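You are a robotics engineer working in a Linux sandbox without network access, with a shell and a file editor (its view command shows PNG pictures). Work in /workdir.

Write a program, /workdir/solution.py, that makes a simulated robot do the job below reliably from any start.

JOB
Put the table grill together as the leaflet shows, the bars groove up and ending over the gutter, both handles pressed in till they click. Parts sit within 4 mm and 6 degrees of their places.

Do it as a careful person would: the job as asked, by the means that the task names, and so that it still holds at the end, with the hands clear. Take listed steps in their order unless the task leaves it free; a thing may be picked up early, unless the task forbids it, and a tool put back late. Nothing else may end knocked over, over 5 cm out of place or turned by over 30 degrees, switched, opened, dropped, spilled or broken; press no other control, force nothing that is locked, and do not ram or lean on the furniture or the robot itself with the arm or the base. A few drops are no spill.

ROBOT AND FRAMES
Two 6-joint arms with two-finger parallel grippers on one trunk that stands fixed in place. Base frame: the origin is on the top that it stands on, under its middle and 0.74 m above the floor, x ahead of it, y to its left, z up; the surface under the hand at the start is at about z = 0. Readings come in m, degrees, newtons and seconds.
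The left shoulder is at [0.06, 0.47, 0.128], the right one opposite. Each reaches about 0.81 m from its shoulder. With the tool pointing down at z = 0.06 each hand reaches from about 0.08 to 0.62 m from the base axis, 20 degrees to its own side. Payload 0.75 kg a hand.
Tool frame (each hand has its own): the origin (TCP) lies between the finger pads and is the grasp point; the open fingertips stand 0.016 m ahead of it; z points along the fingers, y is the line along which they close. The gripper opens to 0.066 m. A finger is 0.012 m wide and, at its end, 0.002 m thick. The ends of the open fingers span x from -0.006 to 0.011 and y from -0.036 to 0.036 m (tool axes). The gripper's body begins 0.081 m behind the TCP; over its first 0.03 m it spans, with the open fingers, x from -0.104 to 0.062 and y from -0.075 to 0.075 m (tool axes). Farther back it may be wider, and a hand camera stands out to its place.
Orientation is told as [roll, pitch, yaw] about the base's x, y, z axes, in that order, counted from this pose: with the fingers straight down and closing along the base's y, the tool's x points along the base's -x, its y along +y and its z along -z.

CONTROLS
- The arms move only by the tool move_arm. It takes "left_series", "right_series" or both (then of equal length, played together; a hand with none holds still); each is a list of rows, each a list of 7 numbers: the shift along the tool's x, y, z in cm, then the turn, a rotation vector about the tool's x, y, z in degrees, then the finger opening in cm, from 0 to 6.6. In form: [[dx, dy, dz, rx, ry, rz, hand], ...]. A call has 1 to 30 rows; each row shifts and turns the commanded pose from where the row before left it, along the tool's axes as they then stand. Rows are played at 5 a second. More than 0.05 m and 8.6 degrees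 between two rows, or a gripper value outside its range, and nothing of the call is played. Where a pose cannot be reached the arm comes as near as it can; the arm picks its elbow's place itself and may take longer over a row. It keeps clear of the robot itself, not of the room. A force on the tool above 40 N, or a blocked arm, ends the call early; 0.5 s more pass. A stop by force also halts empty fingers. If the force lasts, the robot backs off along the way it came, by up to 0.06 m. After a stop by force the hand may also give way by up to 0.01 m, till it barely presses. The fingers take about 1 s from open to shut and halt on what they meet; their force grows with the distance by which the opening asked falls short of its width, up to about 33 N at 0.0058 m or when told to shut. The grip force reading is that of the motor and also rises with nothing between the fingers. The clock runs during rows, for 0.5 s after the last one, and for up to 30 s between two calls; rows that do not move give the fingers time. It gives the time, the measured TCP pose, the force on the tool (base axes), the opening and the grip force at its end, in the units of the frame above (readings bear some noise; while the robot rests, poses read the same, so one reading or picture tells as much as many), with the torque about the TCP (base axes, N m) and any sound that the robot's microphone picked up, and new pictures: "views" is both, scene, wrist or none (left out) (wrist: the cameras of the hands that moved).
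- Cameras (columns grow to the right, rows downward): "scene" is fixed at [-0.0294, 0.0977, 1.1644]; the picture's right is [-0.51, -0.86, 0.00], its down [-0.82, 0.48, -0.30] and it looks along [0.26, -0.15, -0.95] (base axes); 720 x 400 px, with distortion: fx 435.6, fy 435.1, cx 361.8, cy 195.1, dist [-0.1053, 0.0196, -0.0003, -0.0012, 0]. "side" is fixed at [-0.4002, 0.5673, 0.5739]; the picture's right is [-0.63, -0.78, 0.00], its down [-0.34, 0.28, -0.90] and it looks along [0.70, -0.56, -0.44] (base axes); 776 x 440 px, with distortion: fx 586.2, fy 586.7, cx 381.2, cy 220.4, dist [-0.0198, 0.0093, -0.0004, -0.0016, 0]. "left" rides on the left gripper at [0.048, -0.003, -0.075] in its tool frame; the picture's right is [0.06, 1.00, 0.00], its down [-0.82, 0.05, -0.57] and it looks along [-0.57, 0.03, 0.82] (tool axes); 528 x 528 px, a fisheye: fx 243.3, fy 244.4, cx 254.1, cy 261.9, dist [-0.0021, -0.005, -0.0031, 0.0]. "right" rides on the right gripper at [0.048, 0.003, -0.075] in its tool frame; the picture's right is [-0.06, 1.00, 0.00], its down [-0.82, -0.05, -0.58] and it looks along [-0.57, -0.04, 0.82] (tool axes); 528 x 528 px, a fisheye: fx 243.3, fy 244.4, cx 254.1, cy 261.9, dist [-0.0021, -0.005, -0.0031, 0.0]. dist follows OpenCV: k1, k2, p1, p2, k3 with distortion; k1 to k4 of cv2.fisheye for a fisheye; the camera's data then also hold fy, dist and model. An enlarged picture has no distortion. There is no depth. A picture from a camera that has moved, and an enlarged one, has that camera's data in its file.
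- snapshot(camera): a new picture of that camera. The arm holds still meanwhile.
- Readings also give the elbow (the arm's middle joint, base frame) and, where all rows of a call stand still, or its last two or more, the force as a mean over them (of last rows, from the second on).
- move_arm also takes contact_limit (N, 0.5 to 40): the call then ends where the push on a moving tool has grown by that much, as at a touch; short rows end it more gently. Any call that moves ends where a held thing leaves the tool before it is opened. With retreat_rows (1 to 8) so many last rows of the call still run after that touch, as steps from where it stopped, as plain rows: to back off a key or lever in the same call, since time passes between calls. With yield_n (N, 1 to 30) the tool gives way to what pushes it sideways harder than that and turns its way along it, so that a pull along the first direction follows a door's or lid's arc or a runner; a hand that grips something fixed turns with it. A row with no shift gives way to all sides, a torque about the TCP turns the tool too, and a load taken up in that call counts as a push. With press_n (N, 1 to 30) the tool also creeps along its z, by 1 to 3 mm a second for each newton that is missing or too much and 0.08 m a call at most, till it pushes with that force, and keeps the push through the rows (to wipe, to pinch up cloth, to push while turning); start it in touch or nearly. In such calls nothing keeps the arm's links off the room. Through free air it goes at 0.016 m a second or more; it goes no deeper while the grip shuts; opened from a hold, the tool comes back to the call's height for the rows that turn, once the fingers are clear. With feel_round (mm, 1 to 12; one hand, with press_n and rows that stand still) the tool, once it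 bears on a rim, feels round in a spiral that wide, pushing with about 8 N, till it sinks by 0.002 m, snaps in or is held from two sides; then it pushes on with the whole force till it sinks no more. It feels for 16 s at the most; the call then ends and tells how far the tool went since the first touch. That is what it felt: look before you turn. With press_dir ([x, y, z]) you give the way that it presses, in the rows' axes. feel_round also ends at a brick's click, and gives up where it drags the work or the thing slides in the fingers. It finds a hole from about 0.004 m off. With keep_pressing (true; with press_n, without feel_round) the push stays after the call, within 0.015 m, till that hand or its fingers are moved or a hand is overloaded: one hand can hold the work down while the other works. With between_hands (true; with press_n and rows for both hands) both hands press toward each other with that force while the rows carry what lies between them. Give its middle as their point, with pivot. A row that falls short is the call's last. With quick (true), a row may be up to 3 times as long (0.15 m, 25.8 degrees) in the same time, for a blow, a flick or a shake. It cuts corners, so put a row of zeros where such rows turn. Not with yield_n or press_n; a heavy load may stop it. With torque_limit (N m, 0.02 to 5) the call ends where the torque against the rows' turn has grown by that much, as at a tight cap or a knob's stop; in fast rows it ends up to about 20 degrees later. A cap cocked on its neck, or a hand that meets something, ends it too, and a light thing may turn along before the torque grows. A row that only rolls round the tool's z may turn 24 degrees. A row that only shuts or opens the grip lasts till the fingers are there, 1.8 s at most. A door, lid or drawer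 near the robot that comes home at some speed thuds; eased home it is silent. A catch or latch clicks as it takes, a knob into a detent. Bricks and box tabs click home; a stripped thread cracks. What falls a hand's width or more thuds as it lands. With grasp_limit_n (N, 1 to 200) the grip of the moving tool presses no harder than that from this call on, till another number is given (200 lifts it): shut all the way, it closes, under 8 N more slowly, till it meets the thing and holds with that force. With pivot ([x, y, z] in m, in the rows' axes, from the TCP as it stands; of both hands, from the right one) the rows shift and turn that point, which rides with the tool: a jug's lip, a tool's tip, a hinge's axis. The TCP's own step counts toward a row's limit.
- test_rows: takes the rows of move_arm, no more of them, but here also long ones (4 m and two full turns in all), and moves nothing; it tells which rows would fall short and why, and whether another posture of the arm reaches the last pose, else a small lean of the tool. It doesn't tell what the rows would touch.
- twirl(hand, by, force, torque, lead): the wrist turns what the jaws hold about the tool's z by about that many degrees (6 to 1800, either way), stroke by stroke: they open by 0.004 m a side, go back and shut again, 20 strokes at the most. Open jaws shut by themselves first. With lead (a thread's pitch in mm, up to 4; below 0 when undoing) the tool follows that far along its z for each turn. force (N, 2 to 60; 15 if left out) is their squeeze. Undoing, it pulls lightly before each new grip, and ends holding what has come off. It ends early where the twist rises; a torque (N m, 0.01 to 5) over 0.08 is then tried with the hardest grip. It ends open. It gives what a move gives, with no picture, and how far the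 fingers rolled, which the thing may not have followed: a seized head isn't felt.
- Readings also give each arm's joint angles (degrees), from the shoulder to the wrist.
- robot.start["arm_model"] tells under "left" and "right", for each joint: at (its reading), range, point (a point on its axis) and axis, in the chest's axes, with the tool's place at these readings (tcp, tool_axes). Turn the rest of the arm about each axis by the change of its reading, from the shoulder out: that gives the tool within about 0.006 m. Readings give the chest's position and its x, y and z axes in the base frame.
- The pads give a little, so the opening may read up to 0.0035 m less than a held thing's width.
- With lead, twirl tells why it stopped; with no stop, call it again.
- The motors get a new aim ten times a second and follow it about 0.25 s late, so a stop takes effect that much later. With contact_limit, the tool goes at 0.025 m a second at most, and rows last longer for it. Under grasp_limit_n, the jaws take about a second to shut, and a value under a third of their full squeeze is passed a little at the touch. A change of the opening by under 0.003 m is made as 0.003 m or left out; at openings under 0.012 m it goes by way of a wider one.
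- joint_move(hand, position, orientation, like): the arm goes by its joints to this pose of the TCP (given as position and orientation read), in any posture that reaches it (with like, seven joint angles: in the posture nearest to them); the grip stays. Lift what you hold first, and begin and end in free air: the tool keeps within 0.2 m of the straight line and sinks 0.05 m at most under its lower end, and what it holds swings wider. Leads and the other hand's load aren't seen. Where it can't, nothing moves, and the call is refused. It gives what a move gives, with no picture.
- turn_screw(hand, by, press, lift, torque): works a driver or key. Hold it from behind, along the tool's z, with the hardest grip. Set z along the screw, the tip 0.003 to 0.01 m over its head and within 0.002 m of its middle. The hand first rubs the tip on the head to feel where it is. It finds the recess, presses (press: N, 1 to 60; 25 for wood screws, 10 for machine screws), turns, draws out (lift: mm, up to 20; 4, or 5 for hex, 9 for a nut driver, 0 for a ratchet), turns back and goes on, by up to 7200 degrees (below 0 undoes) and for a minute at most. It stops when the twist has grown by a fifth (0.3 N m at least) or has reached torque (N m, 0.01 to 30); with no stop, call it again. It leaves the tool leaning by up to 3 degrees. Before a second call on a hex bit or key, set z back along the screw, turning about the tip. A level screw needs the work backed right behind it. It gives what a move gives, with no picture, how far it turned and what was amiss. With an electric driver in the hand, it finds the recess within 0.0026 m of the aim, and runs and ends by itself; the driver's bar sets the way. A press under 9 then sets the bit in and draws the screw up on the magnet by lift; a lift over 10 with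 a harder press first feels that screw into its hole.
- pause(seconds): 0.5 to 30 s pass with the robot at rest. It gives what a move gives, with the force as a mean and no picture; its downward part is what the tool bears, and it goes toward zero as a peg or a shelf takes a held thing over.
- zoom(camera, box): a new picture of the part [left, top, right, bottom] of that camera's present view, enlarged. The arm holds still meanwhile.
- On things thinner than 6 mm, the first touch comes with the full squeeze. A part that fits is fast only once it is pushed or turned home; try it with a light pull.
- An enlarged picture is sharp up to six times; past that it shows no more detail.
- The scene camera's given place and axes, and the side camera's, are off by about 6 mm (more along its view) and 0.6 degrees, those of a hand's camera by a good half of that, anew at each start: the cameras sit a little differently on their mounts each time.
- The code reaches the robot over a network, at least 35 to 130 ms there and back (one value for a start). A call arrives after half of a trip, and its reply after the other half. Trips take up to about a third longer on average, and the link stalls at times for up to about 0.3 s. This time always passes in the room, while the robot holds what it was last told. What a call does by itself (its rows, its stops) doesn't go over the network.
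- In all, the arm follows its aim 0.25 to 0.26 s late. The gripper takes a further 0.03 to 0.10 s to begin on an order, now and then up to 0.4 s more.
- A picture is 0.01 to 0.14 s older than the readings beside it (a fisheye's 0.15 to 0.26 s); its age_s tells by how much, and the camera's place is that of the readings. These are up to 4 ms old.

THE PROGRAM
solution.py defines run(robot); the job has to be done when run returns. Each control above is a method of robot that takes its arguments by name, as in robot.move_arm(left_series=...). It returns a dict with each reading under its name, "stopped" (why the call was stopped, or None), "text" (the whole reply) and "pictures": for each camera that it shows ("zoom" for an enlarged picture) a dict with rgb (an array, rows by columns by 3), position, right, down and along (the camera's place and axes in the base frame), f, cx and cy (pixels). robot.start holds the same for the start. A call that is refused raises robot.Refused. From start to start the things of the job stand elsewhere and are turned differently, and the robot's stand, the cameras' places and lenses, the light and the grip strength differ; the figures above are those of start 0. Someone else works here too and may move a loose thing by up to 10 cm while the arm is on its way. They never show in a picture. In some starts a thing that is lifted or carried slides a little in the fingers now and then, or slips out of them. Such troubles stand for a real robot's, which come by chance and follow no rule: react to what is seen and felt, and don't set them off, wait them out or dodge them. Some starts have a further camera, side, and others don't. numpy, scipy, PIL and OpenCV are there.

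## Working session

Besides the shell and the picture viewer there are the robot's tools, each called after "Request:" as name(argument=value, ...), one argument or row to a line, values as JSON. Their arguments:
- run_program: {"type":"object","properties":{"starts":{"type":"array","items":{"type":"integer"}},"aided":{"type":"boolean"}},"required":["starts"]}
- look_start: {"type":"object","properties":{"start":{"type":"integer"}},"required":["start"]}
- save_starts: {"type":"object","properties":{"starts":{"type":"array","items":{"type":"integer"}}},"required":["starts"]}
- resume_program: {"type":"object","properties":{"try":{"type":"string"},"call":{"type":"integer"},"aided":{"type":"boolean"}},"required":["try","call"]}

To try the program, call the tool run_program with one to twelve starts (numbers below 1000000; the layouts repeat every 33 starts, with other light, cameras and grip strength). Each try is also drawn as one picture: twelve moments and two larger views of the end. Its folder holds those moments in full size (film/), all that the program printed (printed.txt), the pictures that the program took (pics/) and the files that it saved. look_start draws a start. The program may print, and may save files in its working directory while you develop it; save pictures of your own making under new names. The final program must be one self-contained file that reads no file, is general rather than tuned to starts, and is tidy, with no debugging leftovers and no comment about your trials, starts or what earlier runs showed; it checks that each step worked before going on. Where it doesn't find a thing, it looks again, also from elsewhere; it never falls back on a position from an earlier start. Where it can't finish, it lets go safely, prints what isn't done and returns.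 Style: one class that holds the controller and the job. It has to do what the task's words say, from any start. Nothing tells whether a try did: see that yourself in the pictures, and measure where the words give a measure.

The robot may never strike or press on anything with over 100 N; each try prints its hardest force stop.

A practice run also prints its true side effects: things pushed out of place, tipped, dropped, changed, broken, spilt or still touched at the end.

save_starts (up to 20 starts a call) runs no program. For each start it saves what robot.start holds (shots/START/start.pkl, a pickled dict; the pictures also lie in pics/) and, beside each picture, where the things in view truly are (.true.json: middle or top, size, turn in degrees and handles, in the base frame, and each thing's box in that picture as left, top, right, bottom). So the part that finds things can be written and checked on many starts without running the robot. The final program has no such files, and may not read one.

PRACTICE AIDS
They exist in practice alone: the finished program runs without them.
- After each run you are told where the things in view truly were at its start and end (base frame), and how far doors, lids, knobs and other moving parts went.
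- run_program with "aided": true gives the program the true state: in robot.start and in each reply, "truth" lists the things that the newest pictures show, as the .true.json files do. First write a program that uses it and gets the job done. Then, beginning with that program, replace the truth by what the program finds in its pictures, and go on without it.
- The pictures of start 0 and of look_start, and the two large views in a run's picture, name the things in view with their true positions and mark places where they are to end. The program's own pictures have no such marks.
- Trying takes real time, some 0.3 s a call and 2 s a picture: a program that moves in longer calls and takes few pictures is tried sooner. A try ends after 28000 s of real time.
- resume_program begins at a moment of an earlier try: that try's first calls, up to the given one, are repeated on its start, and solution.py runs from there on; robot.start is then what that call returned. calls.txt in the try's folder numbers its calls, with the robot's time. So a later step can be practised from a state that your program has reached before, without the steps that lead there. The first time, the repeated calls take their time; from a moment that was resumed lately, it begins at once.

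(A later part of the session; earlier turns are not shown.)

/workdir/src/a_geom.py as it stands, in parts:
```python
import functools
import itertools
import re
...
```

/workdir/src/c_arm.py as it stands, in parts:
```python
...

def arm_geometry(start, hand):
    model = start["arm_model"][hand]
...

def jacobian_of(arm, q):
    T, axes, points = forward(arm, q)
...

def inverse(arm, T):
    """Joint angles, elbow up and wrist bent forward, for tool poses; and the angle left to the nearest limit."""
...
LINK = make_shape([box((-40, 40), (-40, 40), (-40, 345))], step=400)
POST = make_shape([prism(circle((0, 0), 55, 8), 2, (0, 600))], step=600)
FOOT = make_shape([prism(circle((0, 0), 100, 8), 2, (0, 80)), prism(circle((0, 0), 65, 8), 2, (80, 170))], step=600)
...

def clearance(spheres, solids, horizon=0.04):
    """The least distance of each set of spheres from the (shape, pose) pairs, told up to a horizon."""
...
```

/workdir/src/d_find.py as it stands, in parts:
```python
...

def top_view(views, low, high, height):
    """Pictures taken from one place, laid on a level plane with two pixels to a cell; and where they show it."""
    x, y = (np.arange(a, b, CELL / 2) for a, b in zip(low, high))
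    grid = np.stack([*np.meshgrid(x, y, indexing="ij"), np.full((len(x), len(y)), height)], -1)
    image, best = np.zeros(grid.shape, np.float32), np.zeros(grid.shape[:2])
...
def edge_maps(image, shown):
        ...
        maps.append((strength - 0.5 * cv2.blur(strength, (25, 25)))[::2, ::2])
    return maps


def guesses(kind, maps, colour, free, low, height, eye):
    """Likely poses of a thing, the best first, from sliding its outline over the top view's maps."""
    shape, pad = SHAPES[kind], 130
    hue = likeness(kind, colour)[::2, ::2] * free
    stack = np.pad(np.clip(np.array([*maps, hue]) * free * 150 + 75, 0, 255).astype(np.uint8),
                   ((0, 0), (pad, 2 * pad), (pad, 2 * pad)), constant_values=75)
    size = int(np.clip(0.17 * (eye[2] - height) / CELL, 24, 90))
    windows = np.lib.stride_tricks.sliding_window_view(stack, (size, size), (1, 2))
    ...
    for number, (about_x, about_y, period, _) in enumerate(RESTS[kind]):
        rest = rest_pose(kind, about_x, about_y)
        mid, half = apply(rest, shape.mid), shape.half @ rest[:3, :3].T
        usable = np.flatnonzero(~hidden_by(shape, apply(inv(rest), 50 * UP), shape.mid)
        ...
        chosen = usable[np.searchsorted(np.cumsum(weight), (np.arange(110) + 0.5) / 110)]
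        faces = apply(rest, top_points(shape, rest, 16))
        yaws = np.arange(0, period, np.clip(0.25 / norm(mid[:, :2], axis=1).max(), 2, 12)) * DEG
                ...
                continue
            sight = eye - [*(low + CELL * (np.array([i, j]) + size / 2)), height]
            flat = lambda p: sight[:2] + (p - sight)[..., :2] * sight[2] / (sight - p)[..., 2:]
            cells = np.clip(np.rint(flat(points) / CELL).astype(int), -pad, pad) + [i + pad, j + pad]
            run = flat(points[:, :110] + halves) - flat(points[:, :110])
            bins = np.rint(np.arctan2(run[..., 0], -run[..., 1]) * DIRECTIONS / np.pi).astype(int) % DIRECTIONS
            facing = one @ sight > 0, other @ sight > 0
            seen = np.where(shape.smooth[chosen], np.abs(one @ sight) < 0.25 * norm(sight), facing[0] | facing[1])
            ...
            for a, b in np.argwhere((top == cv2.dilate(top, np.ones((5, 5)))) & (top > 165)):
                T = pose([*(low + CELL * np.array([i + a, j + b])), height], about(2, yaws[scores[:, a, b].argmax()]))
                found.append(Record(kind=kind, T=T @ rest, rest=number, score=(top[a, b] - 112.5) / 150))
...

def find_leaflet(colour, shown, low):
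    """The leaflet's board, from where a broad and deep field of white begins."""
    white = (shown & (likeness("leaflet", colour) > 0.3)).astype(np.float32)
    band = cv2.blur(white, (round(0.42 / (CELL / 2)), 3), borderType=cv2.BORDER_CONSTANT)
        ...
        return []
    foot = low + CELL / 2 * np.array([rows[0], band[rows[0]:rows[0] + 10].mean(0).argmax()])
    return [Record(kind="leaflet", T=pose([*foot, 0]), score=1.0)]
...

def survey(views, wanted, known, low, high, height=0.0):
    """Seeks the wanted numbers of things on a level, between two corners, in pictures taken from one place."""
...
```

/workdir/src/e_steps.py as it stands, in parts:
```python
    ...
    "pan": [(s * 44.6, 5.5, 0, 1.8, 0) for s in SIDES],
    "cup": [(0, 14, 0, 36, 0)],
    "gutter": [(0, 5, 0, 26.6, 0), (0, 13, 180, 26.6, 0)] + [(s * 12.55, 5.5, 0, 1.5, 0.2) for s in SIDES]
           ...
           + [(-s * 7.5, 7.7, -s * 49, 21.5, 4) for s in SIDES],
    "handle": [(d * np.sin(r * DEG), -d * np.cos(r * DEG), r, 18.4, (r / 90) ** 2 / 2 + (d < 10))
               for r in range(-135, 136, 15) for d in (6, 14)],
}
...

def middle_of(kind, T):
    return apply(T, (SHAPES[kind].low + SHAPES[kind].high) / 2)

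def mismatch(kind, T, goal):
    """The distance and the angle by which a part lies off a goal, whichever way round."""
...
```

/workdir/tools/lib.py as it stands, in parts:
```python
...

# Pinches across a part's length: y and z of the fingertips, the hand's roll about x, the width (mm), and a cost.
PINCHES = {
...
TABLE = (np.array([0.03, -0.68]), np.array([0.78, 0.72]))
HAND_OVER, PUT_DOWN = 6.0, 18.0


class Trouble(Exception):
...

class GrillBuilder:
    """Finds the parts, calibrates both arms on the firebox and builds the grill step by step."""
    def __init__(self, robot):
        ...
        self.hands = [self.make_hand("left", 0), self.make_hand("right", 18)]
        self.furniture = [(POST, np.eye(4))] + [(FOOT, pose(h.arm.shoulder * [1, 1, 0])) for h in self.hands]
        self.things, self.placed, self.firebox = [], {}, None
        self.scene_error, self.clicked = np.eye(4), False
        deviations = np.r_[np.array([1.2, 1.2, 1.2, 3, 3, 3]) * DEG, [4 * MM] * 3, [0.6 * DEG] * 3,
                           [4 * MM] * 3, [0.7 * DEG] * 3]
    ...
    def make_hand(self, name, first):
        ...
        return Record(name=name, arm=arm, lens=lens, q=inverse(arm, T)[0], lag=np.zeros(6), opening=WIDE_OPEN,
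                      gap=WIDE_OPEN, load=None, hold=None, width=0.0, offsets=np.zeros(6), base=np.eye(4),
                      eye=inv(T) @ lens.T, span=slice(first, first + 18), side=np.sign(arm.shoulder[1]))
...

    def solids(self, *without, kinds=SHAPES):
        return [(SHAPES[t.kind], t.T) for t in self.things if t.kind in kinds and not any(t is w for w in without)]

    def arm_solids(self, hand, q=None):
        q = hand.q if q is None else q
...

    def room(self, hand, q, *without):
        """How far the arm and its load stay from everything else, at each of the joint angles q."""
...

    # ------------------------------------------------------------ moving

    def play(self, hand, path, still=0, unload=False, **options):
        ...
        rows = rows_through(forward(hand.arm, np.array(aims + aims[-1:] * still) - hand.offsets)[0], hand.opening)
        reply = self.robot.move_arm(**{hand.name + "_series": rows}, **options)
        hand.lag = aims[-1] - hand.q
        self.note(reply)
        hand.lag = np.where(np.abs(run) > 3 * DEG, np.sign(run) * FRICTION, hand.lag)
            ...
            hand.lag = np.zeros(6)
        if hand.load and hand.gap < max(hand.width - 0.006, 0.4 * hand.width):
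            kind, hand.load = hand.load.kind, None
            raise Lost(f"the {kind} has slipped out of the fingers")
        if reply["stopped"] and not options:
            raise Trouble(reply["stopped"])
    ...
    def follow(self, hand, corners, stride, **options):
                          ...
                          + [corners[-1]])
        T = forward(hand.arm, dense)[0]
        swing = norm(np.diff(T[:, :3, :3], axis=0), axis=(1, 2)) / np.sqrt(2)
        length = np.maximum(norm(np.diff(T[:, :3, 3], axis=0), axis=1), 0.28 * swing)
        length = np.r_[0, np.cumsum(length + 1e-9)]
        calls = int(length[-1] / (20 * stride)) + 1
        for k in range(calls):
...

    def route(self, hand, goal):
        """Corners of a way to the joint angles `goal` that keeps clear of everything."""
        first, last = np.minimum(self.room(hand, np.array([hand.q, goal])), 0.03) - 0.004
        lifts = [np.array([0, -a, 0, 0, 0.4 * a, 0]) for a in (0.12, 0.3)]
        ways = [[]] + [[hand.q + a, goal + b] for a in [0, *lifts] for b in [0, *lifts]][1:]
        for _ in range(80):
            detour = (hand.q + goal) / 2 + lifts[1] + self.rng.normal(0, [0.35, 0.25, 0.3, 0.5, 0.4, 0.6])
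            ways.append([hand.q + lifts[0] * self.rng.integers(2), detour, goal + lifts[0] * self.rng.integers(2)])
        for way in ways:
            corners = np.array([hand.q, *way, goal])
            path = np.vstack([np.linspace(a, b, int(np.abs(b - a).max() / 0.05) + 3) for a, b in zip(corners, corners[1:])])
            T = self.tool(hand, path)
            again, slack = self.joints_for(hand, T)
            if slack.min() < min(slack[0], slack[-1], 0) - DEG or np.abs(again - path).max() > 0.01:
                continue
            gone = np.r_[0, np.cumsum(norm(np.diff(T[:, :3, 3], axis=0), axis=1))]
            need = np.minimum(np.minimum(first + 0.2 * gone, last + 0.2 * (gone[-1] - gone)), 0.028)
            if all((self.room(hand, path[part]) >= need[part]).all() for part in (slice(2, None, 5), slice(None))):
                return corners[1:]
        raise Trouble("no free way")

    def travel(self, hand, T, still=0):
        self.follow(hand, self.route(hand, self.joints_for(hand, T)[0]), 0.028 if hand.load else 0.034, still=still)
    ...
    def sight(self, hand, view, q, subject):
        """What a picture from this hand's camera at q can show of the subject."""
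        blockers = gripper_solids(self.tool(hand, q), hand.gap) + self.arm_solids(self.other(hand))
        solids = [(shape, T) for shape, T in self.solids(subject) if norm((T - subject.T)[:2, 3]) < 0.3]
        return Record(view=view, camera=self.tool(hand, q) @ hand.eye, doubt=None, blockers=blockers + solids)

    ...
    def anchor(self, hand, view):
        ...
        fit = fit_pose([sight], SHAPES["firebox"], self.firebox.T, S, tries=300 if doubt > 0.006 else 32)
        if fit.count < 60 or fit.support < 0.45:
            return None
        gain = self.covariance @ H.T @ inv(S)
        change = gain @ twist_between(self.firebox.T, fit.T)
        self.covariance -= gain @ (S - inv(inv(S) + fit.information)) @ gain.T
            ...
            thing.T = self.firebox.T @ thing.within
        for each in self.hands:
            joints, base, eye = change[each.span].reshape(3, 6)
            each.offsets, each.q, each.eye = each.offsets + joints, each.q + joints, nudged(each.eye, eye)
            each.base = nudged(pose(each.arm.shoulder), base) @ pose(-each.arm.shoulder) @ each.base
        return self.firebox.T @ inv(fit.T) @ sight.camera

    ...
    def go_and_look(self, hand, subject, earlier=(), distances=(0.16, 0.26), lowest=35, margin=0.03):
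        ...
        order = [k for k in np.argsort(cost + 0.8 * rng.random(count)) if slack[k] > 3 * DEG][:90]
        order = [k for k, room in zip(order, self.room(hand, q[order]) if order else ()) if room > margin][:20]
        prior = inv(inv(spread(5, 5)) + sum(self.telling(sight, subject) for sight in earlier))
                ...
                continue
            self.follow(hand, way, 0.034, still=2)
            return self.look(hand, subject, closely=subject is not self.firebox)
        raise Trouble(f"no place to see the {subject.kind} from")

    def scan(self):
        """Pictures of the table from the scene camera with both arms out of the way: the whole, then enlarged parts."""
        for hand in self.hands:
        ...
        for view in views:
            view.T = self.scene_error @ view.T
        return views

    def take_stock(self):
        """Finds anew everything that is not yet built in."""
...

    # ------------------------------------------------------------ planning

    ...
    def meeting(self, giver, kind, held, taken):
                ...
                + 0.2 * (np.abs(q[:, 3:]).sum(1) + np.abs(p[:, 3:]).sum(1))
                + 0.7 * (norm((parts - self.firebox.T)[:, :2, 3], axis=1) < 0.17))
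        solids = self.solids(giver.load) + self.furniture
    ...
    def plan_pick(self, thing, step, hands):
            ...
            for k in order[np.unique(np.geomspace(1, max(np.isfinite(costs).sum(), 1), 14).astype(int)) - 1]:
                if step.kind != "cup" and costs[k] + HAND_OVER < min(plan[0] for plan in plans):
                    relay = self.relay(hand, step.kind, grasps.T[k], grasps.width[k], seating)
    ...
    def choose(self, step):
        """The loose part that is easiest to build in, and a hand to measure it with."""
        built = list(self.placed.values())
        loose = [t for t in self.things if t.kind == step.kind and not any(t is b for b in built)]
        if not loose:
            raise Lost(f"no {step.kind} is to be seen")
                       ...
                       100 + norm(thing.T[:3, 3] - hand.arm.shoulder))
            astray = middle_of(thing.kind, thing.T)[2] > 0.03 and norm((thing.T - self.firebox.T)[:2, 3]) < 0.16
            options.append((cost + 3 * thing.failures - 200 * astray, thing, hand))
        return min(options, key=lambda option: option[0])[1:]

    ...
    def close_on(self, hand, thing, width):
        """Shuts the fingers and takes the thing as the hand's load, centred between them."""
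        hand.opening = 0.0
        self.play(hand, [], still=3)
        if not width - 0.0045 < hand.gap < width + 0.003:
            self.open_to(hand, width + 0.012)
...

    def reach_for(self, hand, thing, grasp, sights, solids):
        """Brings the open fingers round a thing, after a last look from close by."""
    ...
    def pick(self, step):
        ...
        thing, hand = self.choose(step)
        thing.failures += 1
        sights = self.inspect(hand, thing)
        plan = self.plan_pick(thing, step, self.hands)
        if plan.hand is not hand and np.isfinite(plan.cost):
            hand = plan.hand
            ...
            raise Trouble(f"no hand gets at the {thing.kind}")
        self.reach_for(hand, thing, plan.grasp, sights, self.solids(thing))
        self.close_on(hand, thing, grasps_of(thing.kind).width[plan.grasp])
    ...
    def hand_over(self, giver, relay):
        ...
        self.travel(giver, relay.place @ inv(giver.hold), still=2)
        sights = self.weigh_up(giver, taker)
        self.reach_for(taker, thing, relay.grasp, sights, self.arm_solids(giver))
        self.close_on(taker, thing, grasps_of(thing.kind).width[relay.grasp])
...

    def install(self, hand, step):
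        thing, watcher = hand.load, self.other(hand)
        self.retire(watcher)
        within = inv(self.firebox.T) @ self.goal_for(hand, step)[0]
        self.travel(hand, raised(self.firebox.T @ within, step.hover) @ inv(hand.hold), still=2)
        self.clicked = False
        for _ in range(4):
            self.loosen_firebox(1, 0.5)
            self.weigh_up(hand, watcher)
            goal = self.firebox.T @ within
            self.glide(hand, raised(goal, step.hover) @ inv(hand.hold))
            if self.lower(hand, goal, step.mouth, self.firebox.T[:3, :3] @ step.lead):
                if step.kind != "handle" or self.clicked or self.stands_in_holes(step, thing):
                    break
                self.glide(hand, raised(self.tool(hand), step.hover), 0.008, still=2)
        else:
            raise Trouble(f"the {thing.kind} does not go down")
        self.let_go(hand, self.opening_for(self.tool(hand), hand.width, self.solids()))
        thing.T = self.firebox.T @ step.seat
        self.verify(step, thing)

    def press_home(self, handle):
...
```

```bash
cd /workdir && cp -r src src_029 && cat > /tmp/e1.py <<'E'
import sys;sys.path.insert(0,'/workdir/tools')
from ed import *
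# ---- arms
between('src/c_arm.py','def jacobian_of','def inverse','')
sub('src/c_arm.py','''POST = make_shape([prism(circle((0, 0), 55, 8), 2, (0, 600))], step=600)''',
'''MAST = make_shape([prism(circle((0, 0), 57, 8), 2, (0, 80)), prism(circle((0, 0), 38, 8), 2, (80, 130)),
                   np.vstack([prism(circle((x, 0), 28, 8), 2, (z,)) for x, z in ((0, 130), (-140, 620))])], step=600)''')
t=open('/workdir/src/c_arm.py').read()
t=t[:t.index('def clearance(')]+'''def clearances(spheres, solids, horizon=0.04):
    """The distance of each set of spheres from each of the (shape, pose) pairs, told up to a horizon."""
    centres, radii = spheres[..., :3], spheres[..., 3]
    rooms = np.full(radii.shape[:-1] + (len(solids),), horizon)
    low, high = (f(centres.reshape(-1, 3), axis=0) + s * (horizon + 0.04) for f, s in ((np.min, -1), (np.max, 1)))
    for k, (shape, T) in enumerate(solids):
        corners = apply(T, shape.corners)
        if (corners.max(0) < low).any() or (corners.min(0) > high).any():
            continue
        local = (centres - T[:3, 3]) @ T[:3, :3]
        near = np.maximum(shape.low - local, local - shape.high).max(-1) - radii < horizon
        if near.any():
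            room = np.full(radii.shape, horizon)
            room[near] = -depth_inside(shape, local[near]) - radii[near]
            rooms[..., k] = np.minimum(room.min(-1), horizon)
    return rooms


def clearance(spheres, solids, horizon=0.04):
    return clearances(spheres, solids, horizon).min(-1, initial=horizon)
'''
open('/workdir/src/c_arm.py','w').write(t)
# ---- steps
sub('src/e_steps.py','''    "handle": [(d * np.sin(r * DEG), -d * np.cos(r * DEG), r, 18.4, (r / 90) ** 2 / 2 + (d < 10))
               for r in range(-135, 136, 15) for d in (6, 14)],''',
'''    "handle": [(6 * np.sin(r * DEG), -6 * np.cos(r * DEG), r, 18.4, (r / 90) ** 2 / 2) for r in range(-135, 136, 15)],''',
'''"cup": [(0, 14, 0, 36, 0)],''','''"cup": [(0, 14, 0, 36, 0), (0, 20, 180, 36, 1)],''')
# ---- finding
t=open('/workdir/src/d_find.py').read()
t=t.replace('def top_view(views, low, high, height):','def top_view(views, low, high):').replace('laid on a level plane','laid on the table').replace('np.full((len(x), len(y)), height)','np.zeros((len(x), len(y)))')
t=t.replace('''    return maps


def guesses(kind, maps, colour, free, low, height, eye):
    """Likely poses of a thing, the best first, from sliding its outline over the top view's maps."""
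    shape, pad = SHAPES[kind], 130
    hue = likeness(kind, colour)[::2, ::2] * free
''','''    return np.array(maps)


def make_chart(views, low, high):
    """The table between two corners as seen from one place: its edges, and its colours beside the table's own."""
    image, shown = top_view(views, low, high)
    colour = tones(image)
    warmth = colour[..., 1] - colour[..., 2]
    colour -= np.median(colour[shown & (np.abs(warmth - np.percentile(warmth[shown], 70)) < 0.1)], axis=0)
    return Record(views=views, low=low, eye=views[0].T[:3, 3], shown=shown, colour=colour, maps=edge_maps(image, shown))


def shadow_of(eye, points):
    """Where the eye sees points against the table."""
    return eye[:2] + (points - eye)[..., :2] * eye[2] / np.maximum(eye[2] - points[..., 2:], 0.01)


def chart_pixels(chart, points):
    return (shadow_of(chart.eye, points) - chart.low)[..., ::-1] / (CELL / 2)


def direction_of(runs):
    """The numbers of the edge maps for lines on the table."""
    return np.rint(np.arctan2(runs[..., 0], -runs[..., 1]) * DIRECTIONS / np.pi).astype(int) % DIRECTIONS


@functools.cache
def spots_of(kind, rest):
    return top_points(SHAPES[kind], rest_pose(kind, *RESTS[kind][rest][:2]))


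def guesses(chart, kind, maps, free, lift=0.0):
    """Likely poses of a thing at some height, the best first, from sliding its outline over the chart's maps."""
    shape, pad, low, eye = SHAPES[kind], 130, chart.low, chart.eye
    hue = likeness(kind, chart.colour)[::2, ::2] * free
''').replace('0.17 * (eye[2] - height) / CELL','0.17 * eye[2] / CELL').replace('''        rest = rest_pose(kind, about_x, about_y)
        mid, half = apply''','''        rest = shifted(rest_pose(kind, about_x, about_y), lift * UP)
        mid, half = apply''').replace('faces = apply(rest, top_points(shape, rest, 16))','faces = apply(rest, spots_of(kind, number)[:16])').replace('''            sight = eye - [*(low + CELL * (np.array([i, j]) + size / 2)), height]
            flat = lambda p: sight[:2] + (p - sight)[..., :2] * sight[2] / (sight - p)[..., 2:]
            cells = np.clip(np.rint(flat(points) / CELL).astype(int), -pad, pad) + [i + pad, j + pad]
            run = flat(points[:, :110] + halves) - flat(points[:, :110])
            bins = np.rint(np.arctan2(run[..., 0], -run[..., 1]) * DIRECTIONS / np.pi).astype(int) % DIRECTIONS
''','''            sight = eye - [*(low + CELL * (np.array([i, j]) + size / 2)), 0]
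            flat = shadow_of(sight, points)
            cells = np.clip(np.rint(flat / CELL).astype(int), -pad, pad) + [i + pad, j + pad]
            bins = direction_of(shadow_of(sight, points[:, :110] + halves) - flat[:, :110])
''').replace('np.array([i + a, j + b])), height]','np.array([i + a, j + b])), 0]').replace('''def find_leaflet(colour, shown, low):''','def find_leaflet(chart):').replace('(shown & (likeness("leaflet", colour) > 0.3))','(chart.shown & (likeness("leaflet", chart.colour) > 0.3))').replace('foot = low + CELL','foot = chart.low + CELL')
t=t[:t.index('def survey(')]+'''def judge(chart, guess, things, covariance):
    """Fits a guess to the chart's pictures, and scores it by its edges and its colour."""
    shape = SHAPES[guess.kind]
    blockers = [(SHAPES[t.kind], t.T) for t in things if t.kind not in FIXTURES]
    outline = apply(guess.T, shape.mid[::3])
    sights = [Record(view=v, camera=v.T, doubt=None, blockers=blockers) for v in chart.views[1:] or chart.views
              if in_view(v, project(v, apply(inv(v.T), outline))).any()]
    fit = fit_pose(sights, shape, guess.T, covariance, tries=12)
    colour = sample(chart.colour, chart_pixels(chart, apply(fit.T, spots_of(guess.kind, guess.rest)))[None])[0]
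    score = 0.45 * fit.support + 0.3 * firmness(fit) + 0.25 * likeness(guess.kind, colour).mean()
    return Record(kind=guess.kind, T=fit.T, rest=guess.rest, score=score, eye=chart.eye, count=fit.count)


def survey(chart, wanted, known):
    """Seeks the wanted numbers of things on the table."""
    things = list(known)

    def unclaimed(kind):
        """Where the things known so far leave room to see one of this kind."""
        free = chart.shown.astype(np.uint8)
        for thing in things:
            if thing.kind == kind or thing.kind not in FIXTURES[kind != "handle":]:
                for solid in SHAPES[thing.kind].solids:
                    pixels = np.rint(chart_pixels(chart, apply(thing.T, solid))).astype(np.int32)
                    cv2.fillConvexPoly(free, cv2.convexHull(pixels), 0)
        return free

    def is_free(guess):
        pixels = chart_pixels(chart, apply(guess.T, spots_of(guess.kind, guess.rest)))
        return sample(free, pixels[None]).mean() > (0.2 if guess.kind in FIXTURES else 0.6)

    def rated(guess):
        fit = judge(chart, guess, things, resting_spread(guess.kind, guess.T))
        fit.score -= RESTS[guess.kind][guess.rest][3]
        return fit

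    for kind, count in wanted.items():
        if kind == "leaflet":
            things += find_leaflet(chart)
            continue
        free, fits = unclaimed(kind), []
        waiting = racks_under(kind, things) if kind.endswith("rack") else []
        if kind != "bar rack":
            waiting += guesses(chart, kind, chart.maps, free[::2, ::2])
        for _ in range(25 + 5 * count):
            waiting = [g for g in waiting[:400] if is_free(g)]
            if not count or not waiting:
                break
            first, rivals = waiting[0], {}
            near = [g for g in waiting if norm((g.T - first.T)[:2, 3]) < (0.03 if kind == "handle" else 0.012)]
            for guess in near:
                rivals.setdefault(guess.rest, guess)
            waiting = [g for g in waiting if g is not first and not any(
                g.rest == r.rest and norm((g.T - r.T)[:2, 3]) < 0.008 for r in rivals.values())]
            fits.append(max(map(rated, rivals.values()), key=lambda f: f.score))
            if fits[-1].score > 0.64 and is_free(fits[-1]) and kind != "bar rack":
                things.append(fits.pop())
                free, count = unclaimed(kind), count - 1
        for fit in sorted(fits, key=lambda f: -f.score):
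            if count and fit.score > (0.25 if kind == "bar rack" else 0.42) and is_free(fit):
                things.append(fit)
                free, count = unclaimed(kind), count - 1
    return things[len(known):]


def middle_of(kind, T):
    return apply(T, (SHAPES[kind].low + SHAPES[kind].high) / 2)


def alike(one, other, distance=0.014):
    """Whether two finds stand for the same thing at the same place."""
    return (one.kind == other.kind and norm(middle_of(one.kind, one.T) - middle_of(one.kind, other.T)) < distance
            and (one.kind == "cup" or abs(one.T[:3, 0] @ other.T[:3, 0]) > 0.95))


def leanings(kind, T, eye, solids):
    """The poses that look much like T from the eye, and in which both ends of the part bear on something."""
    middle = middle_of(kind, T)
    ray, across = (eye - middle) / (eye - middle)[2], level(T)[:3, 1]
    pitches = np.arange(-42, 43, 21 if kind in ("handle", "cup") else 6) * DEG + np.arcsin(T[2, 0])
    poses = np.array([pose(middle + ray * (height - middle[2]), turn(across * pitch)) @ pose(-middle) @ T
                      for height in np.arange(0.006, 0.15, 0.009) for pitch in pitches])
    spheres = shape_spheres(SHAPES[kind], poses)
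    spheres[..., 3] = 0.005
    front = (spheres[0, :, :3] - middle_of(kind, poses[0])) @ poses[0, :3, 0] > 0
    gaps = np.array([np.minimum(clearance(end, solids, 0.01), height_of(end)) for end in (spheres[:, front], spheres[:, ~front])])
    misfit = np.abs(gaps + 0.004).max(0)
    return poses[[k for k in np.argsort(misfit) if misfit[k] < 0.006]]


def strays(chart, kind, known):
    """Likely poses, the best first, of a part that may have fallen anywhere, also onto or against the known things."""
    solids = [(SHAPES[t.kind], t.T) for t in known if t.kind != "leaflet"]
    explained = np.zeros(chart.maps.shape, np.uint8)
    for shape, T in solids:
        sight = Record(view=chart.views[0], camera=chart.views[0].T, blockers=[s for s in solids if s[1] is not T])
        mid, half = seen_pieces(sight, shape, T)
        ends = np.stack([chart_pixels(chart, mid + s * half) / 2 for s in SIDES], 1)
        for number, line in zip(direction_of((ends[:, 1] - ends[:, 0])[:, ::-1]), np.rint(ends).astype(np.int32)):
            for k in (-1, 0, 1):
                cv2.polylines(explained[(number + k) % DIRECTIONS], [line], False, 1, 2)
    maps = np.where(explained > 0, np.minimum(chart.maps, 0.25), chart.maps)
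    found = [g for lift in (0.01, 0.05, 0.1) for g in guesses(chart, kind, maps, chart.shown[::2, ::2], lift)]
    places, fits = [], []
    for guess in sorted(found, key=lambda g: -g.score)[:300]:
        place = Record(kind=kind, T=pose([*shadow_of(chart.eye, middle_of(kind, guess.T)), 0]) @ level(pose(axes=guess.T[:3, :3])))
        if len(places) < 14 and sum(alike(place, other, 0.02) for other in places) < 2:
            places.append(place)
            for T in leanings(kind, guess.T, chart.eye, solids)[:6]:
                fit = judge(chart, Record(kind=kind, T=T, rest=guess.rest), known, spread(4, (12, 3, 2), T[:3, :3]))
                fit.score += guess.score
                fits.append(fit)
    best = []
    for fit in sorted(fits, key=lambda f: -f.score):
        if fit.count > 15 and not any(alike(fit, other, 0.025) for other in best + known):
            best.append(fit)
    return best
'''
open('/workdir/src/d_find.py','w').write(t)
between('src/e_steps.py','def middle_of','def mismatch','')
E
python3 /tmp/e1.py && cat tools/ed.py && cat tools/truth.py
```

```text
import sys
def sub(f,*pairs):
    p='/workdir/'+f;s=open(p).read()
    for a,b in zip(pairs[::2],pairs[1::2]):
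        assert s.count(a)==1,(s.count(a),a)
        s=s.replace(a,b)
    open(p,'w').write(s)
def between(f,a,b,new):
    p='/workdir/'+f;s=open(p).read();i=s.index(a);j=s.index(b,i+1) if b else len(s)
    open(p,'w').write(s[:i]+new+s[j:])
from lib import *
KIND={'grill firebox':'firebox','fire brick':'brick','ember pan':'pan','grease cup':'cup','grease gutter':'gutter','notched rail':'rail','grooved grill bar':'bar','wooden grill handle':'handle'}
def centre(kind,T): s=SHAPES[kind];return apply(T,(s.low+s.high)/2)
```

```bash
cd /workdir && cat > /tmp/e2.py <<'E'
import sys;sys.path.insert(0,'/workdir/tools')
from ed import *
F='src/f_job.py'
sub(F,'''HAND_OVER, PUT_DOWN = 6.0, 18.0
''','''HAND_OVER, PUT_DOWN = 6.0, 18.0
PATIENCE = 12
''','''        self.furniture = [(POST, np.eye(4))]''','''        self.furniture = [(MAST, np.eye(4))]''',
'''        self.things, self.placed, self.firebox = [], {}, None
        self.scene_error, self.clicked = np.eye(4), False
''','''        self.things, self.placed, self.phantoms, self.firebox = [], {}, [], None
        self.scene_error, self.clicked, self.fallen = np.eye(4), False, []
''')
between(F,'    def solids(self','    def arm_solids','''    def solids(self, *without):
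        return [(SHAPES[t.kind], t.T) for t in self.things if not among(t, without)]

''')
sub(F,'''class GrillBuilder:''','''def among(thing, things):
    return any(thing is other for other in things)


class GrillBuilder:''')
between(F,'    def room(self','    # ------------------------------------------------------------ moving','''    def nearest_hand(self, T):
        return min(self.hands, key=lambda hand: norm(T[:3, 3] - hand.arm.shoulder))

    def loose(self, kind):
        return [t for t in self.things if t.kind == kind and not among(t, self.placed.values())]

    def rooms(self, hand, q, gap=0.0):
        """How far the arm and its load stay from the table and from each other thing, at the joint angles q."""
        T = self.tool(hand, q)
        spheres = [gripper_spheres(T, max(hand.gap, hand.opening, gap)), forearm_spheres(hand.arm, q)]
        if hand.load:
            spheres.append(shape_spheres(SHAPES[hand.load.kind], T @ hand.hold))
        spheres = np.concatenate(spheres, -2)
        solids = self.solids(hand.load) + self.furniture + self.arm_solids(self.other(hand))
        return np.concatenate([clearances(spheres, solids), height_of(spheres)[..., None]], -1)

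''')
sub(F,'''        reply = self.robot.move_arm(**{hand.name + "_series": rows}, **options)
        hand.lag = aims[-1] - hand.q
''','''        for first in range(0, len(rows), 30):
            reply = self.robot.move_arm(**{hand.name + "_series": rows[first:first + 30]}, **options)
            if reply["stopped"]:
                break
        hand.lag = aims[-1] - hand.q
''','''        if hand.load and hand.gap < max(hand.width - 0.006, 0.4 * hand.width):
            kind, hand.load = hand.load.kind, None
            raise Lost(f"the {kind} has slipped out of the fingers")
''','''        for each in self.hands:
            if each.load and each.gap < max(each.width - 0.006, 0.4 * each.width):
                self.fallen, each.load = [each.load], None
                raise Lost(f"the {self.fallen[0].kind} has slipped out of the fingers")
''')
between(F,'    def route(self','    def travel(','''    def route(self, hand, goal):
        """Corners of a way to the joint angles `goal` that soon gains room from everything, and keeps it."""
        first, last = np.minimum(self.rooms(hand, np.array([hand.q, goal])), 0.031) - 0.003
        lifts = [np.array([0, -a, 0, 0, 0.4 * a, 0]) for a in (0.12, 0.3)]
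        ways = [[]] + [[hand.q + a, goal + b] for a in [0, *lifts] for b in [0, *lifts]][1:]
        for _ in range(60):
            detour = (hand.q + goal) / 2 + lifts[1] + self.rng.normal(0, [0.35, 0.25, 0.3, 0.5, 0.4, 0.6])
            ways.append([hand.q + lifts[0] * self.rng.integers(2), detour, goal + lifts[0] * self.rng.integers(2)])
        for (slope, most), way in itertools.product(((0.35, 0.028), (0.12, 0.02)), ways):
            corners = np.array([hand.q, *way, goal])
            path = np.vstack([np.linspace(a, b, int(np.abs(b - a).max() / 0.04) + 3) for a, b in zip(corners, corners[1:])])
            T = self.tool(hand, path)
            again, slack = self.joints_for(hand, T)
            if slack.min() < min(slack[0], slack[-1], 0) - DEG or np.abs(again - path).max() > 0.01:
                continue
            gone = lengths_along(T, 0.1)[:, None]
            need = np.minimum(np.minimum(first + slope * gone, last + slope * (gone[-1] - gone)), most)
            if all((self.rooms(hand, path[part]) >= need[part]).all() for part in (slice(2, None, 5), slice(None))):
                return corners[1:]
        raise Trouble("no free way")

''')
sub(F,'''        T = forward(hand.arm, dense)[0]
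        swing = norm(np.diff(T[:, :3, :3], axis=0), axis=(1, 2)) / np.sqrt(2)
        length = np.maximum(norm(np.diff(T[:, :3, 3], axis=0), axis=1), 0.28 * swing)
        length = np.r_[0, np.cumsum(length + 1e-9)]
''','''        length = lengths_along(forward(hand.arm, dense)[0], 0.28)
''')
sub('src/c_arm.py','''def arm_geometry(''','''def lengths_along(poses, radius):
    """The way gone up to each pose; a turn counts as the way of a point at this radius."""
    swing = norm(np.diff(poses[:, :3, :3], axis=0), axis=(1, 2)) / np.sqrt(2)
    return np.r_[0, np.cumsum(np.maximum(norm(np.diff(poses[:, :3, 3], axis=0), axis=1), radius * swing) + 1e-9)]


def arm_geometry(''')
sub(F,'''        if fit.count < 60 or fit.support < 0.45:
            return None''','''        if fit.count < 60 or min(fit.support, firmness(fit)) < 0.45:
            return None''',
'''zip(order, self.room(hand, q[order]) if order else ()) if room > margin][:20]''','''zip(order, self.rooms(hand, q[order], WIDE_OPEN) if order else ())
                 if room.min() > margin][:20]''',
'''            self.follow(hand, way, 0.034, still=2)
''','''            self.follow(hand, way, 0.034, still=2)
            self.open_to(hand, WIDE_OPEN)
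''','''"""Pictures of the table from the scene camera with both arms out of the way: the whole, then enlarged parts."""''',
'''"""A chart of the table from the scene camera, with both arms out of the way: the whole, then enlarged parts."""''',
'''            view.T = self.scene_error @ view.T
        return views
''','''            view.T = self.scene_error @ view.T
        return make_chart(views, *TABLE)
''')
between(F,'    def take_stock(self','    # ------------------------------------------------------------ planning','''    def take_stock(self, kind):
        """Finds anew everything that is not built in, and searches on where a part of this kind is missing."""
        steady = self.firebox and self.check_grill()
        chart = self.scan()
        known = [t for t in self.things if t.kind == "leaflet"] + ([self.firebox, *self.placed.values()] if steady else [])
        wanted = {each: count - sum(t.kind == each for t in known) for each, count in STOCK.items()}
        if not steady:
            firebox = survey(chart, {"firebox": 1}, []) or self.look_around("firebox")
            known += [self.adopt(firebox[0]), *self.placed.values()]
            wanted = {each: count - sum(t.kind == each for t in known) for each, count in STOCK.items()}
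        found = survey(chart, {each: count for each, count in wanted.items() if count}, known)
        for thing in found:
            before = next((t for t in self.things if alike(t, thing)), None)
            thing.merit = before.merit if before else 30 * bool(self.things)
        self.things = known + [t for t in found if not any(alike(t, phantom) for phantom in self.phantoms)]
        if not steady:
            self.calibrate()
        if sum(t.kind == kind for t in self.things) < STOCK[kind]:
            self.seek(kind, chart)

    def adopt(self, found):
        """Takes a find for the firebox, with all that is built into it."""
        self.firebox = Record(kind="firebox", T=level(found.T))
        for thing in self.placed.values():
            thing.T = self.firebox.T @ thing.within
        self.loosen_firebox(12, 1.5)
        return self.firebox

    def calibrate(self):
        """Learns each arm's errors, and the scene camera's, from pictures of the firebox."""
        seen = self.firebox.T
        for hand in self.hands:
            self.retire(hand)
            good, needed = 0, max(8 - hand.anchors, 2)
            for _ in range(2 * needed + 2):
                if good < needed:
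                    distances, margin = ((0.22, 0.34), 0.03) if good > 1 else ((0.3, 0.36), 0.039)
                    good += self.go_and_look(hand, self.firebox, (), distances, 40, margin).anchored
            self.retire(hand)
            if good < 0.6 * needed:
                self.firebox = None
                raise Lost("the firebox is not where it was seen")
        error = level(self.firebox.T) @ inv(seen)
        self.scene_error = error @ self.scene_error
        for thing in self.things:
            if not among(thing, [self.firebox, *self.placed.values()]):
                thing.T = error @ thing.T

    def check_grill(self):
        """Tells whether the firebox stands where it stood. Parts that have left their seats count as loose again."""
        sights = []
        for hand in self.hands * 2:
            if sum(sight.anchored for sight in sights) < 2:
                self.retire(self.other(hand))
                self.loosen_firebox(2, 0.7)
                sights.append(self.go_and_look(hand, self.firebox, (), (0.22, 0.32), 45))
        sights = [sight for sight in sights if sight.anchored]
        for step in reversed(STEPS):
            thing = self.placed.get(step.name)
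            if sights and thing and not any(t.kind in COVERS.get(step.kind, ()) for t in self.placed.values()):
                blockers = self.solids(thing)
                if not self.sits([Record(**vars(s) | {"blockers": s.hands + blockers}) for s in sights], step, thing):
                    hand, closer = self.nearest_hand(thing.T), []
                    self.retire(self.other(hand))
                    for _ in range(2):
                        closer.append(self.go_and_look(hand, thing, closer))
                    if not self.sits(closer, step, thing):
                        del self.placed[step.name]
        return bool(sights)

    def sits(self, sights, step, thing):
        fit = fit_pose(sights, SHAPES[thing.kind], self.firebox.T @ thing.within, spread(2, 2))
        distance, angle = mismatch(thing.kind, fit.T, self.firebox.T @ step.seat)
        return fit.support > 0.45 and distance < 3.8 * MM and angle < 5.5 * DEG

    def close_charts(self, kind):
        """Charts from the hand cameras, one after the other: where something fell, then all over the table."""
        spots = [thing.T[:2, 3] for thing in self.fallen] + list(itertools.product((0.42, 0.2), (0.12, -0.12, 0.36, -0.36)))
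        for spot in np.array(spots):
            target = Record(kind="cup", T=pose([*spot, 0.03]))
            hand = self.nearest_hand(target.T)
            self.retire(self.other(hand))
            with contextlib.suppress(Trouble):
                sight = self.go_and_look(hand, target, (), (0.3, 0.36), 55)
                sight.wide.T = sight.camera
                yield make_chart([sight.wide], spot - 0.22, spot + 0.22)

    def look_around(self, kind):
        for chart in self.close_charts(kind):
            if found := survey(chart, {kind: 1}, []):
                return found
        raise Lost(f"the {kind} is not to be seen")

    def seek(self, kind, chart):
        """Looks for a part that may have fallen onto other things, till a closer look bears out one of the finds."""
        for count, chart in enumerate(itertools.chain([chart], self.close_charts(kind))):
            finds = strays(chart, kind, self.things)[:6]
            finds.sort(key=lambda find: 0.2 * sum(alike(find, phantom) for phantom in self.phantoms) - find.score)
            for thing in finds[:1 if count else 3]:
                thing.merit = 30
                self.things.append(thing)
                try:
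                    return self.inspect(self.nearest_hand(thing.T), thing)
                except Trouble:
                    self.things = [t for t in self.things if t is not thing]

    def refit(self, thing, sights):
        """The best fit of a loose thing to the sights, over the ways that it may lie."""
        def best_of(poses, shift, turn, tries):
            fits = [fit_pose(sights, shape, T, spread(shift, turn, T[:3, :3]), tries) for T in poses]
            return [fit for fit in fits if not any(alike(Record(kind=kind, T=fit.T), t, 0.01) for t in others)]

        kind, shape, others = thing.kind, SHAPES[thing.kind], [t for t in self.things if t is not thing]
        fits = [Record(T=thing.T, support=0, count=1, each=np.zeros(len(sights)))]
        fits += best_of([thing.T] if thing.eye is None else rolled(kind, thing.T, thing.eye), 5,
                        (9, 5, 5) if kind == "handle" else (5, 1.5, 2), 48)
        best = max(fits, key=conviction)
        if len(sights) > 1 and (best.each[-2:].min() < 0.55 or thing.merit > 10):
            eye = thing.T[:3, 3] + UP if thing.eye is None else thing.eye
            middle = pose(middle_of(kind, np.eye(4)))
            for roll in range(0, 180 if kind == "brick" else 360, 30):
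                poses = leanings(kind, thing.T @ middle @ spin(x=roll) @ inv(middle), eye, self.solids(thing))
                fits += best_of(poses[:3], 7, (12, 4, 3), 16)
            best = max(fits, key=conviction)
            best = max([best] + best_of([best.T], 4, (8, 2, 2), 48), key=conviction)
        if kind == "handle":
            poses = [best.T @ spin(x=roll) for roll in (-30, -15, 0, 15, 30, 150, 165, 180, 195, 210)]
            best = max([best] + best_of(poses, 1.5, (7, 2, 2), 16), key=conviction)
        return best

    def inspect(self, hand, thing):
        """Measures a loose thing and its neighbours from two sides."""
        self.retire(self.other(hand))
        sights = [self.go_and_look(hand, thing)]
        while True:
            sights.append(self.go_and_look(hand, thing, sights))
            fit = self.refit(thing, sights)
            if fit.each[-2:].min() > 0.5 or (len(sights) == 4 and fit.support > 0.45):
                break
            if fit.each[-1] < 0.35 or len(sights) == 4:
                self.phantoms.append(Record(kind=thing.kind, T=thing.T))
                raise Lost(f"the {thing.kind} is not where it was seen")
        thing.T, thing.eye = fit.T, None
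        corners = apply(thing.T, SHAPES[thing.kind].mid[::5])
        for near in self.things:
            loose = near.kind != "leaflet" and not among(near, [thing, self.firebox, *self.placed.values()])
            if loose and clearance(np.insert(corners, 3, 0, 1), [(SHAPES[near.kind], near.T)]) < 0.035:
                wide = [Record(view=s.wide, camera=s.camera, doubt=None, blockers=s.hands + self.solids(near)) for s in sights]
                fit = fit_pose(wide, SHAPES[near.kind], near.T, spread(4, (4, 1.5, 2), near.T[:3, :3]), 24)
                if fit.support > 0.5 and fit.count > 25:
                    near.T = fit.T

    def weigh_up(self, hand):
        """Measures how the part lies in the hand, with its own camera and the other hand's; gives the sights."""
        def fitted(hold, shift, turn, tries):
            roll = turn / 3 + (10 if thing.kind in ("handle", "pan") else 1)
            covariance = spread((shift, shift / 2, shift), (roll, turn, turn / 2), self.tool(hand)[:3, :3])
            return fit_pose(sights, SHAPES[thing.kind], self.tool(hand) @ hold, covariance, tries)

        thing, tips, sights = hand.load, pose([0, 0, 8 * MM]), []
        for attempt in range(3):
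            own = self.sight(hand, hand.lens, hand.q, thing)
            sights.append(self.go_and_look(self.other(hand), thing, [own, *sights], (0.18, 0.28), lowest=0))
            if not attempt:
                sights.insert(0, self.look(hand, thing))
            fit, rivals = fitted(hand.hold, 2.5, 3, 48), [fitted(hand.hold, 9, 14, 200)]
            if max(fit.support, rivals[0].support) < 0.55:
                rivals += [fitted(tips @ spin(y=y) @ inv(tips) @ hand.hold, 9, 8, 48) for y in range(-90, 91, 15)]
            fit = max([fit] + [rival for rival in rivals if rival.support > fit.support + 0.03], key=conviction)
            if min(fit.support, fit.each[-1]) > 0.5:
                thing.T, hand.hold = fit.T, inv(self.tool(hand)) @ fit.T
                return sights
        raise Lost(f"the {thing.kind} is not to be seen in the hand")

''')
sub(F,'''        blockers = gripper_solids(self.tool(hand, q), hand.gap) + self.arm_solids(self.other(hand))
''','''        hands = gripper_solids(self.tool(hand, q), hand.gap) + self.arm_solids(self.other(hand))
''','''doubt=None, blockers=blockers + solids)''','''doubt=None, hands=hands, blockers=hands + solids)''',
'''gap=WIDE_OPEN, load=None, hold=None, width=0.0,''','''gap=WIDE_OPEN, load=None, hold=None, width=0.0, anchors=0,''',
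'''        gain = self.covariance @ H.T @ inv(S)
''','''        hand.anchors += 1
        gain = self.covariance @ H.T @ inv(S)
''','''if step.kind != "cup" and costs[k] + HAND_OVER''','''if costs[k] + HAND_OVER''',
'''                + 0.7 * (norm((parts - self.firebox.T)[:, :2, 3], axis=1) < 0.17))''',
'''                + 0.7 * (norm((parts - self.firebox.T)[:, :2, 3], axis=1) < 0.17) - 2 * (kind == "pan") * parts[:, 2, 2])''')
between(F,'''        built = list(self.placed.values())
        loose =''','''        if not loose:''','''        loose = self.loose(step.kind)
''')
between(F,'''            astray = middle_of''','''        return min(options''','''            options.append((cost - thing.merit, thing, hand))
''')
sub(F,'def reach_for(self, hand, thing, grasp, sights, solids):','def reach_for(self, hand, thing, grasp, solids):',
'''        thing.failures += 1
        sights = self.inspect(hand, thing)
''','''        self.inspect(hand, thing)
        thing.merit -= 5
''','''            sights = self.inspect(hand, thing)
            plan = self.plan_pick(thing, step, [hand])''','''            self.inspect(hand, thing)
            plan = self.plan_pick(thing, step, [hand])''','plan.grasp, sights, self.solids(thing))','plan.grasp, self.solids(thing))',
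'''        sights = self.weigh_up(giver, taker)
        self.reach_for(taker, thing, relay.grasp, sights, self.arm_solids(giver))''','''        self.weigh_up(giver)
        self.reach_for(taker, thing, relay.grasp, self.arm_solids(giver))''')
between(F,'    def install(self','    def press_home','''    def install(self, hand, step):
        thing, planned = hand.load, hand.hold
        self.retire(self.other(hand))
        within = inv(self.firebox.T) @ self.goal_for(hand, step)[0]
        self.travel(hand, raised(self.firebox.T @ within, step.hover) @ inv(hand.hold), still=2)
        self.clicked = False
        for _ in range(4):
            self.loosen_firebox(1, 0.5)
            sights = self.weigh_up(hand)
            if not any(sight.anchored for sight in sights):
                if not any(self.go_and_look(self.other(hand), self.firebox).anchored for _ in range(2)):
                    raise Lost("the firebox is not where it was")
                self.weigh_up(hand)
            if norm(twist_between(planned, hand.hold) * np.repeat([1, 0.08], 3)) > 0.02:
                raise Trouble(f"the {thing.kind} has shifted in the fingers")
            goal = self.firebox.T @ within
            self.glide(hand, raised(goal, step.hover) @ inv(hand.hold))
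            if self.lower(hand, goal, step.mouth, self.firebox.T[:3, :3] @ step.lead):
                if step.kind != "handle" or self.clicked or self.stands_in_holes(step, thing):
                    break
                self.glide(hand, raised(self.tool(hand), step.hover), 0.008, still=2)
        else:
            raise Trouble(f"the {thing.kind} does not go down")
        self.let_go(hand, self.opening_for(self.tool(hand), hand.width, self.solids()))
        thing.T, thing.merit = self.firebox.T @ step.seat, 30
        self.verify(step, thing)
        thing.home = step.kind != "handle" or self.clicked

''')
sub(F,'''        hand.opening = 0.0
        self.travel(hand, raised(T, 0.04))
''','''        hand.opening, self.clicked = 0.0, False
        self.travel(hand, raised(T, 0.04))
''','''        self.glide(hand, raised(T, 0.05))
        self.open_to(hand, WIDE_OPEN)
        if not self.clicked:
''','''        handle.home = self.clicked
        self.glide(hand, raised(T, 0.05))
        if not handle.home:
''')
between(F,'    def put_down(self',None,'''    def free_spots(self, hand, rests):
        """Poses of the load, in any of these rests, at which the hand can leave it on the table; the nearest first."""
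        count, solids = 6000, self.solids(hand.load)
        spots = np.tile(np.eye(4), (count, 1, 1))
        spots[:, :3, :3] = about(2, self.rng.uniform(0, 2 * np.pi, count))
        spots[:, :2, 3] = self.rng.uniform([0.08, -0.55], [0.55, 0.55], (count, 2))
        spots = spots @ np.array(rests)[self.rng.integers(len(rests), size=count)]
        spots = spots[np.argsort(np.abs(spots[:, 1, 3]) + 0.3 * spots[:, 0, 3])]
        spots = spots[self.joints_for(hand, spots @ inv(hand.hold))[1] > 5 * DEG][:1500]
        spots = spots[clearance(shape_spheres(SHAPES[hand.load.kind], spots), solids + self.furniture) > 0.025]
        return spots[self.rate(hand, spots @ inv(hand.hold), np.full(len(spots), hand.width), solids) < 2]

    def put_down(self, hand, step=None):
        """Lays the load on a free spot of the table: for a step, on one from which that is easier."""
        thing = hand.load
        upright = pose(axes=DOWN_AXES) @ hand.hold
        upright = shifted(upright, -UP * apply(upright, SHAPES[thing.kind].corners)[:, 2].min())
        spots = self.free_spots(hand, [rest_pose(thing.kind, *rest[:2]) for rest in RESTS[thing.kind][:2]])
        spots = spots if len(spots) else self.free_spots(hand, [upright])
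        if not len(spots):
            raise Trouble(f"no place to put the {thing.kind} down")
        spot, least = spots[0], np.inf
        for thing.T in spots[:120:6] if step else ():
            cost = self.plan_pick(thing, step, self.hands).cost
            spot, least = (thing.T, cost) if cost < least else (spot, least)
            if least < HAND_OVER:
                break
        T = spot @ inv(hand.hold)
        self.retire(self.other(hand))
        self.travel(hand, raised(T, 0.06))
        self.glide(hand, raised(T, 0.012 if step else 0.06))
        height = self.sink(hand, T)
        self.play(hand, [hand.q], unload=True)
        self.let_go(hand, self.opening_for(self.tool(hand), hand.width, self.solids()))
        thing.T, thing.merit, self.fallen = spot, 30, [thing]
        if step and height > 0.005:
            raise Lost(f"the {thing.kind} does not lie on the table")

    def build_in(self, step):
        hand = next((hand for hand in self.hands if hand.load), None) or self.pick(step)
        for _ in range(5):
            if np.isfinite(self.goal_for(hand, step)[1]):
                return self.install(hand, step)
            if relay := self.relay(hand, step.kind, inv(hand.hold), hand.width, self.seating_costs(step, hand.load)):
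                hand = self.hand_over(hand, relay)
            else:
                self.put_down(hand, step)
                hand = self.pick(step)
        raise Trouble(f"the {step.kind} does not get to its seat")

    # ------------------------------------------------------------ the job

    def back_off(self):
        """Takes the hands out of whatever they are near."""
        for hand in sorted(self.hands, key=lambda hand: bool(hand.load)):
            if not hand.load and hand.opening == 0:
                self.open_to(hand, hand.width + 0.01)
            if self.rooms(hand, hand.q).min() < 0.02:
                T = self.tool(hand)
                q, slack = self.joints_for(hand, np.array([raised(T, 0.05), backed(T), raised(backed(T, 0.03), 0.03)]))
                room = self.rooms(hand, np.linspace(hand.q, q, 5)[1:]).min(-1).sum(0)
                self.follow(hand, [q[np.argmax(room + np.minimum(slack, 0))]], 0.008)

    def empty_hands(self):
        for hand in self.hands:
            if hand.load:
                self.put_down(hand)

    def open_steps(self):
        return [step for step in STEPS if step.name not in self.placed or not self.placed[step.name].home]

    def build(self):
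        """Takes the steps in their order, each again after a trouble, and checks the grill at the end."""
        troubles, lost, checked = collections.Counter(), True, False
        while self.open_steps() or not checked:
            steps = self.open_steps() or STEPS[-1:]
            step = next((s for s in steps if s.kind == steps[0].kind and troubles[s.name] < PATIENCE), None)
            if not step:
                return
            try:
                self.back_off()
                if lost:
                    self.empty_hands()
                    self.take_stock(step.kind)
                    lost = False
                elif step.name not in self.placed:
                    self.build_in(step)
                elif not self.placed[step.name].home:
                    self.press_home(self.placed[step.name])
                elif not (checked := self.check_grill() and not self.open_steps()):
                    raise Lost("the grill has been disturbed")
            except (Trouble, self.robot.Refused, np.linalg.LinAlgError) as trouble:
                print(f"{step.name}: {trouble}")
                troubles[step.name] += 1
                lost = lost or isinstance(trouble, Lost) or troubles[step.name] % 3 == 0

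    def finish(self):
        """Lets go of everything, takes the hands away and tells what is left undone."""
        for action in (self.back_off, self.empty_hands, self.back_off, *(functools.partial(self.retire, h) for h in self.hands)):
            with contextlib.suppress(Trouble, self.robot.Refused):
                action()
        undone = ", ".join(step.name for step in self.open_steps())
        print(f"Not done: {undone}." if undone else "The grill is put together.")


def run(robot):
    builder = GrillBuilder(robot)
    try:
        builder.build()
    finally:
        builder.finish()
''')
sub('src/a_geom.py','import functools\n','import collections\nimport contextlib\nimport functools\n')
sub('src/e_steps.py','''# Pinches across''','''# The parts that bar the way to a part once they are in.
COVERS = {"brick": ("pan",), "pan": ("rail",), "cup": ("gutter",), "gutter": ("bar",), "rail": ("bar",)}
# Pinches across''')
E
python3 /tmp/e2.py && python3 tools/build.py && python3 -m pyflakes tools/lib.py 2>&1 | head; grep -n "\.failures\|self.room(\|POST" tools/lib.py
```

```text
python3.13: No module named pyflakes
```

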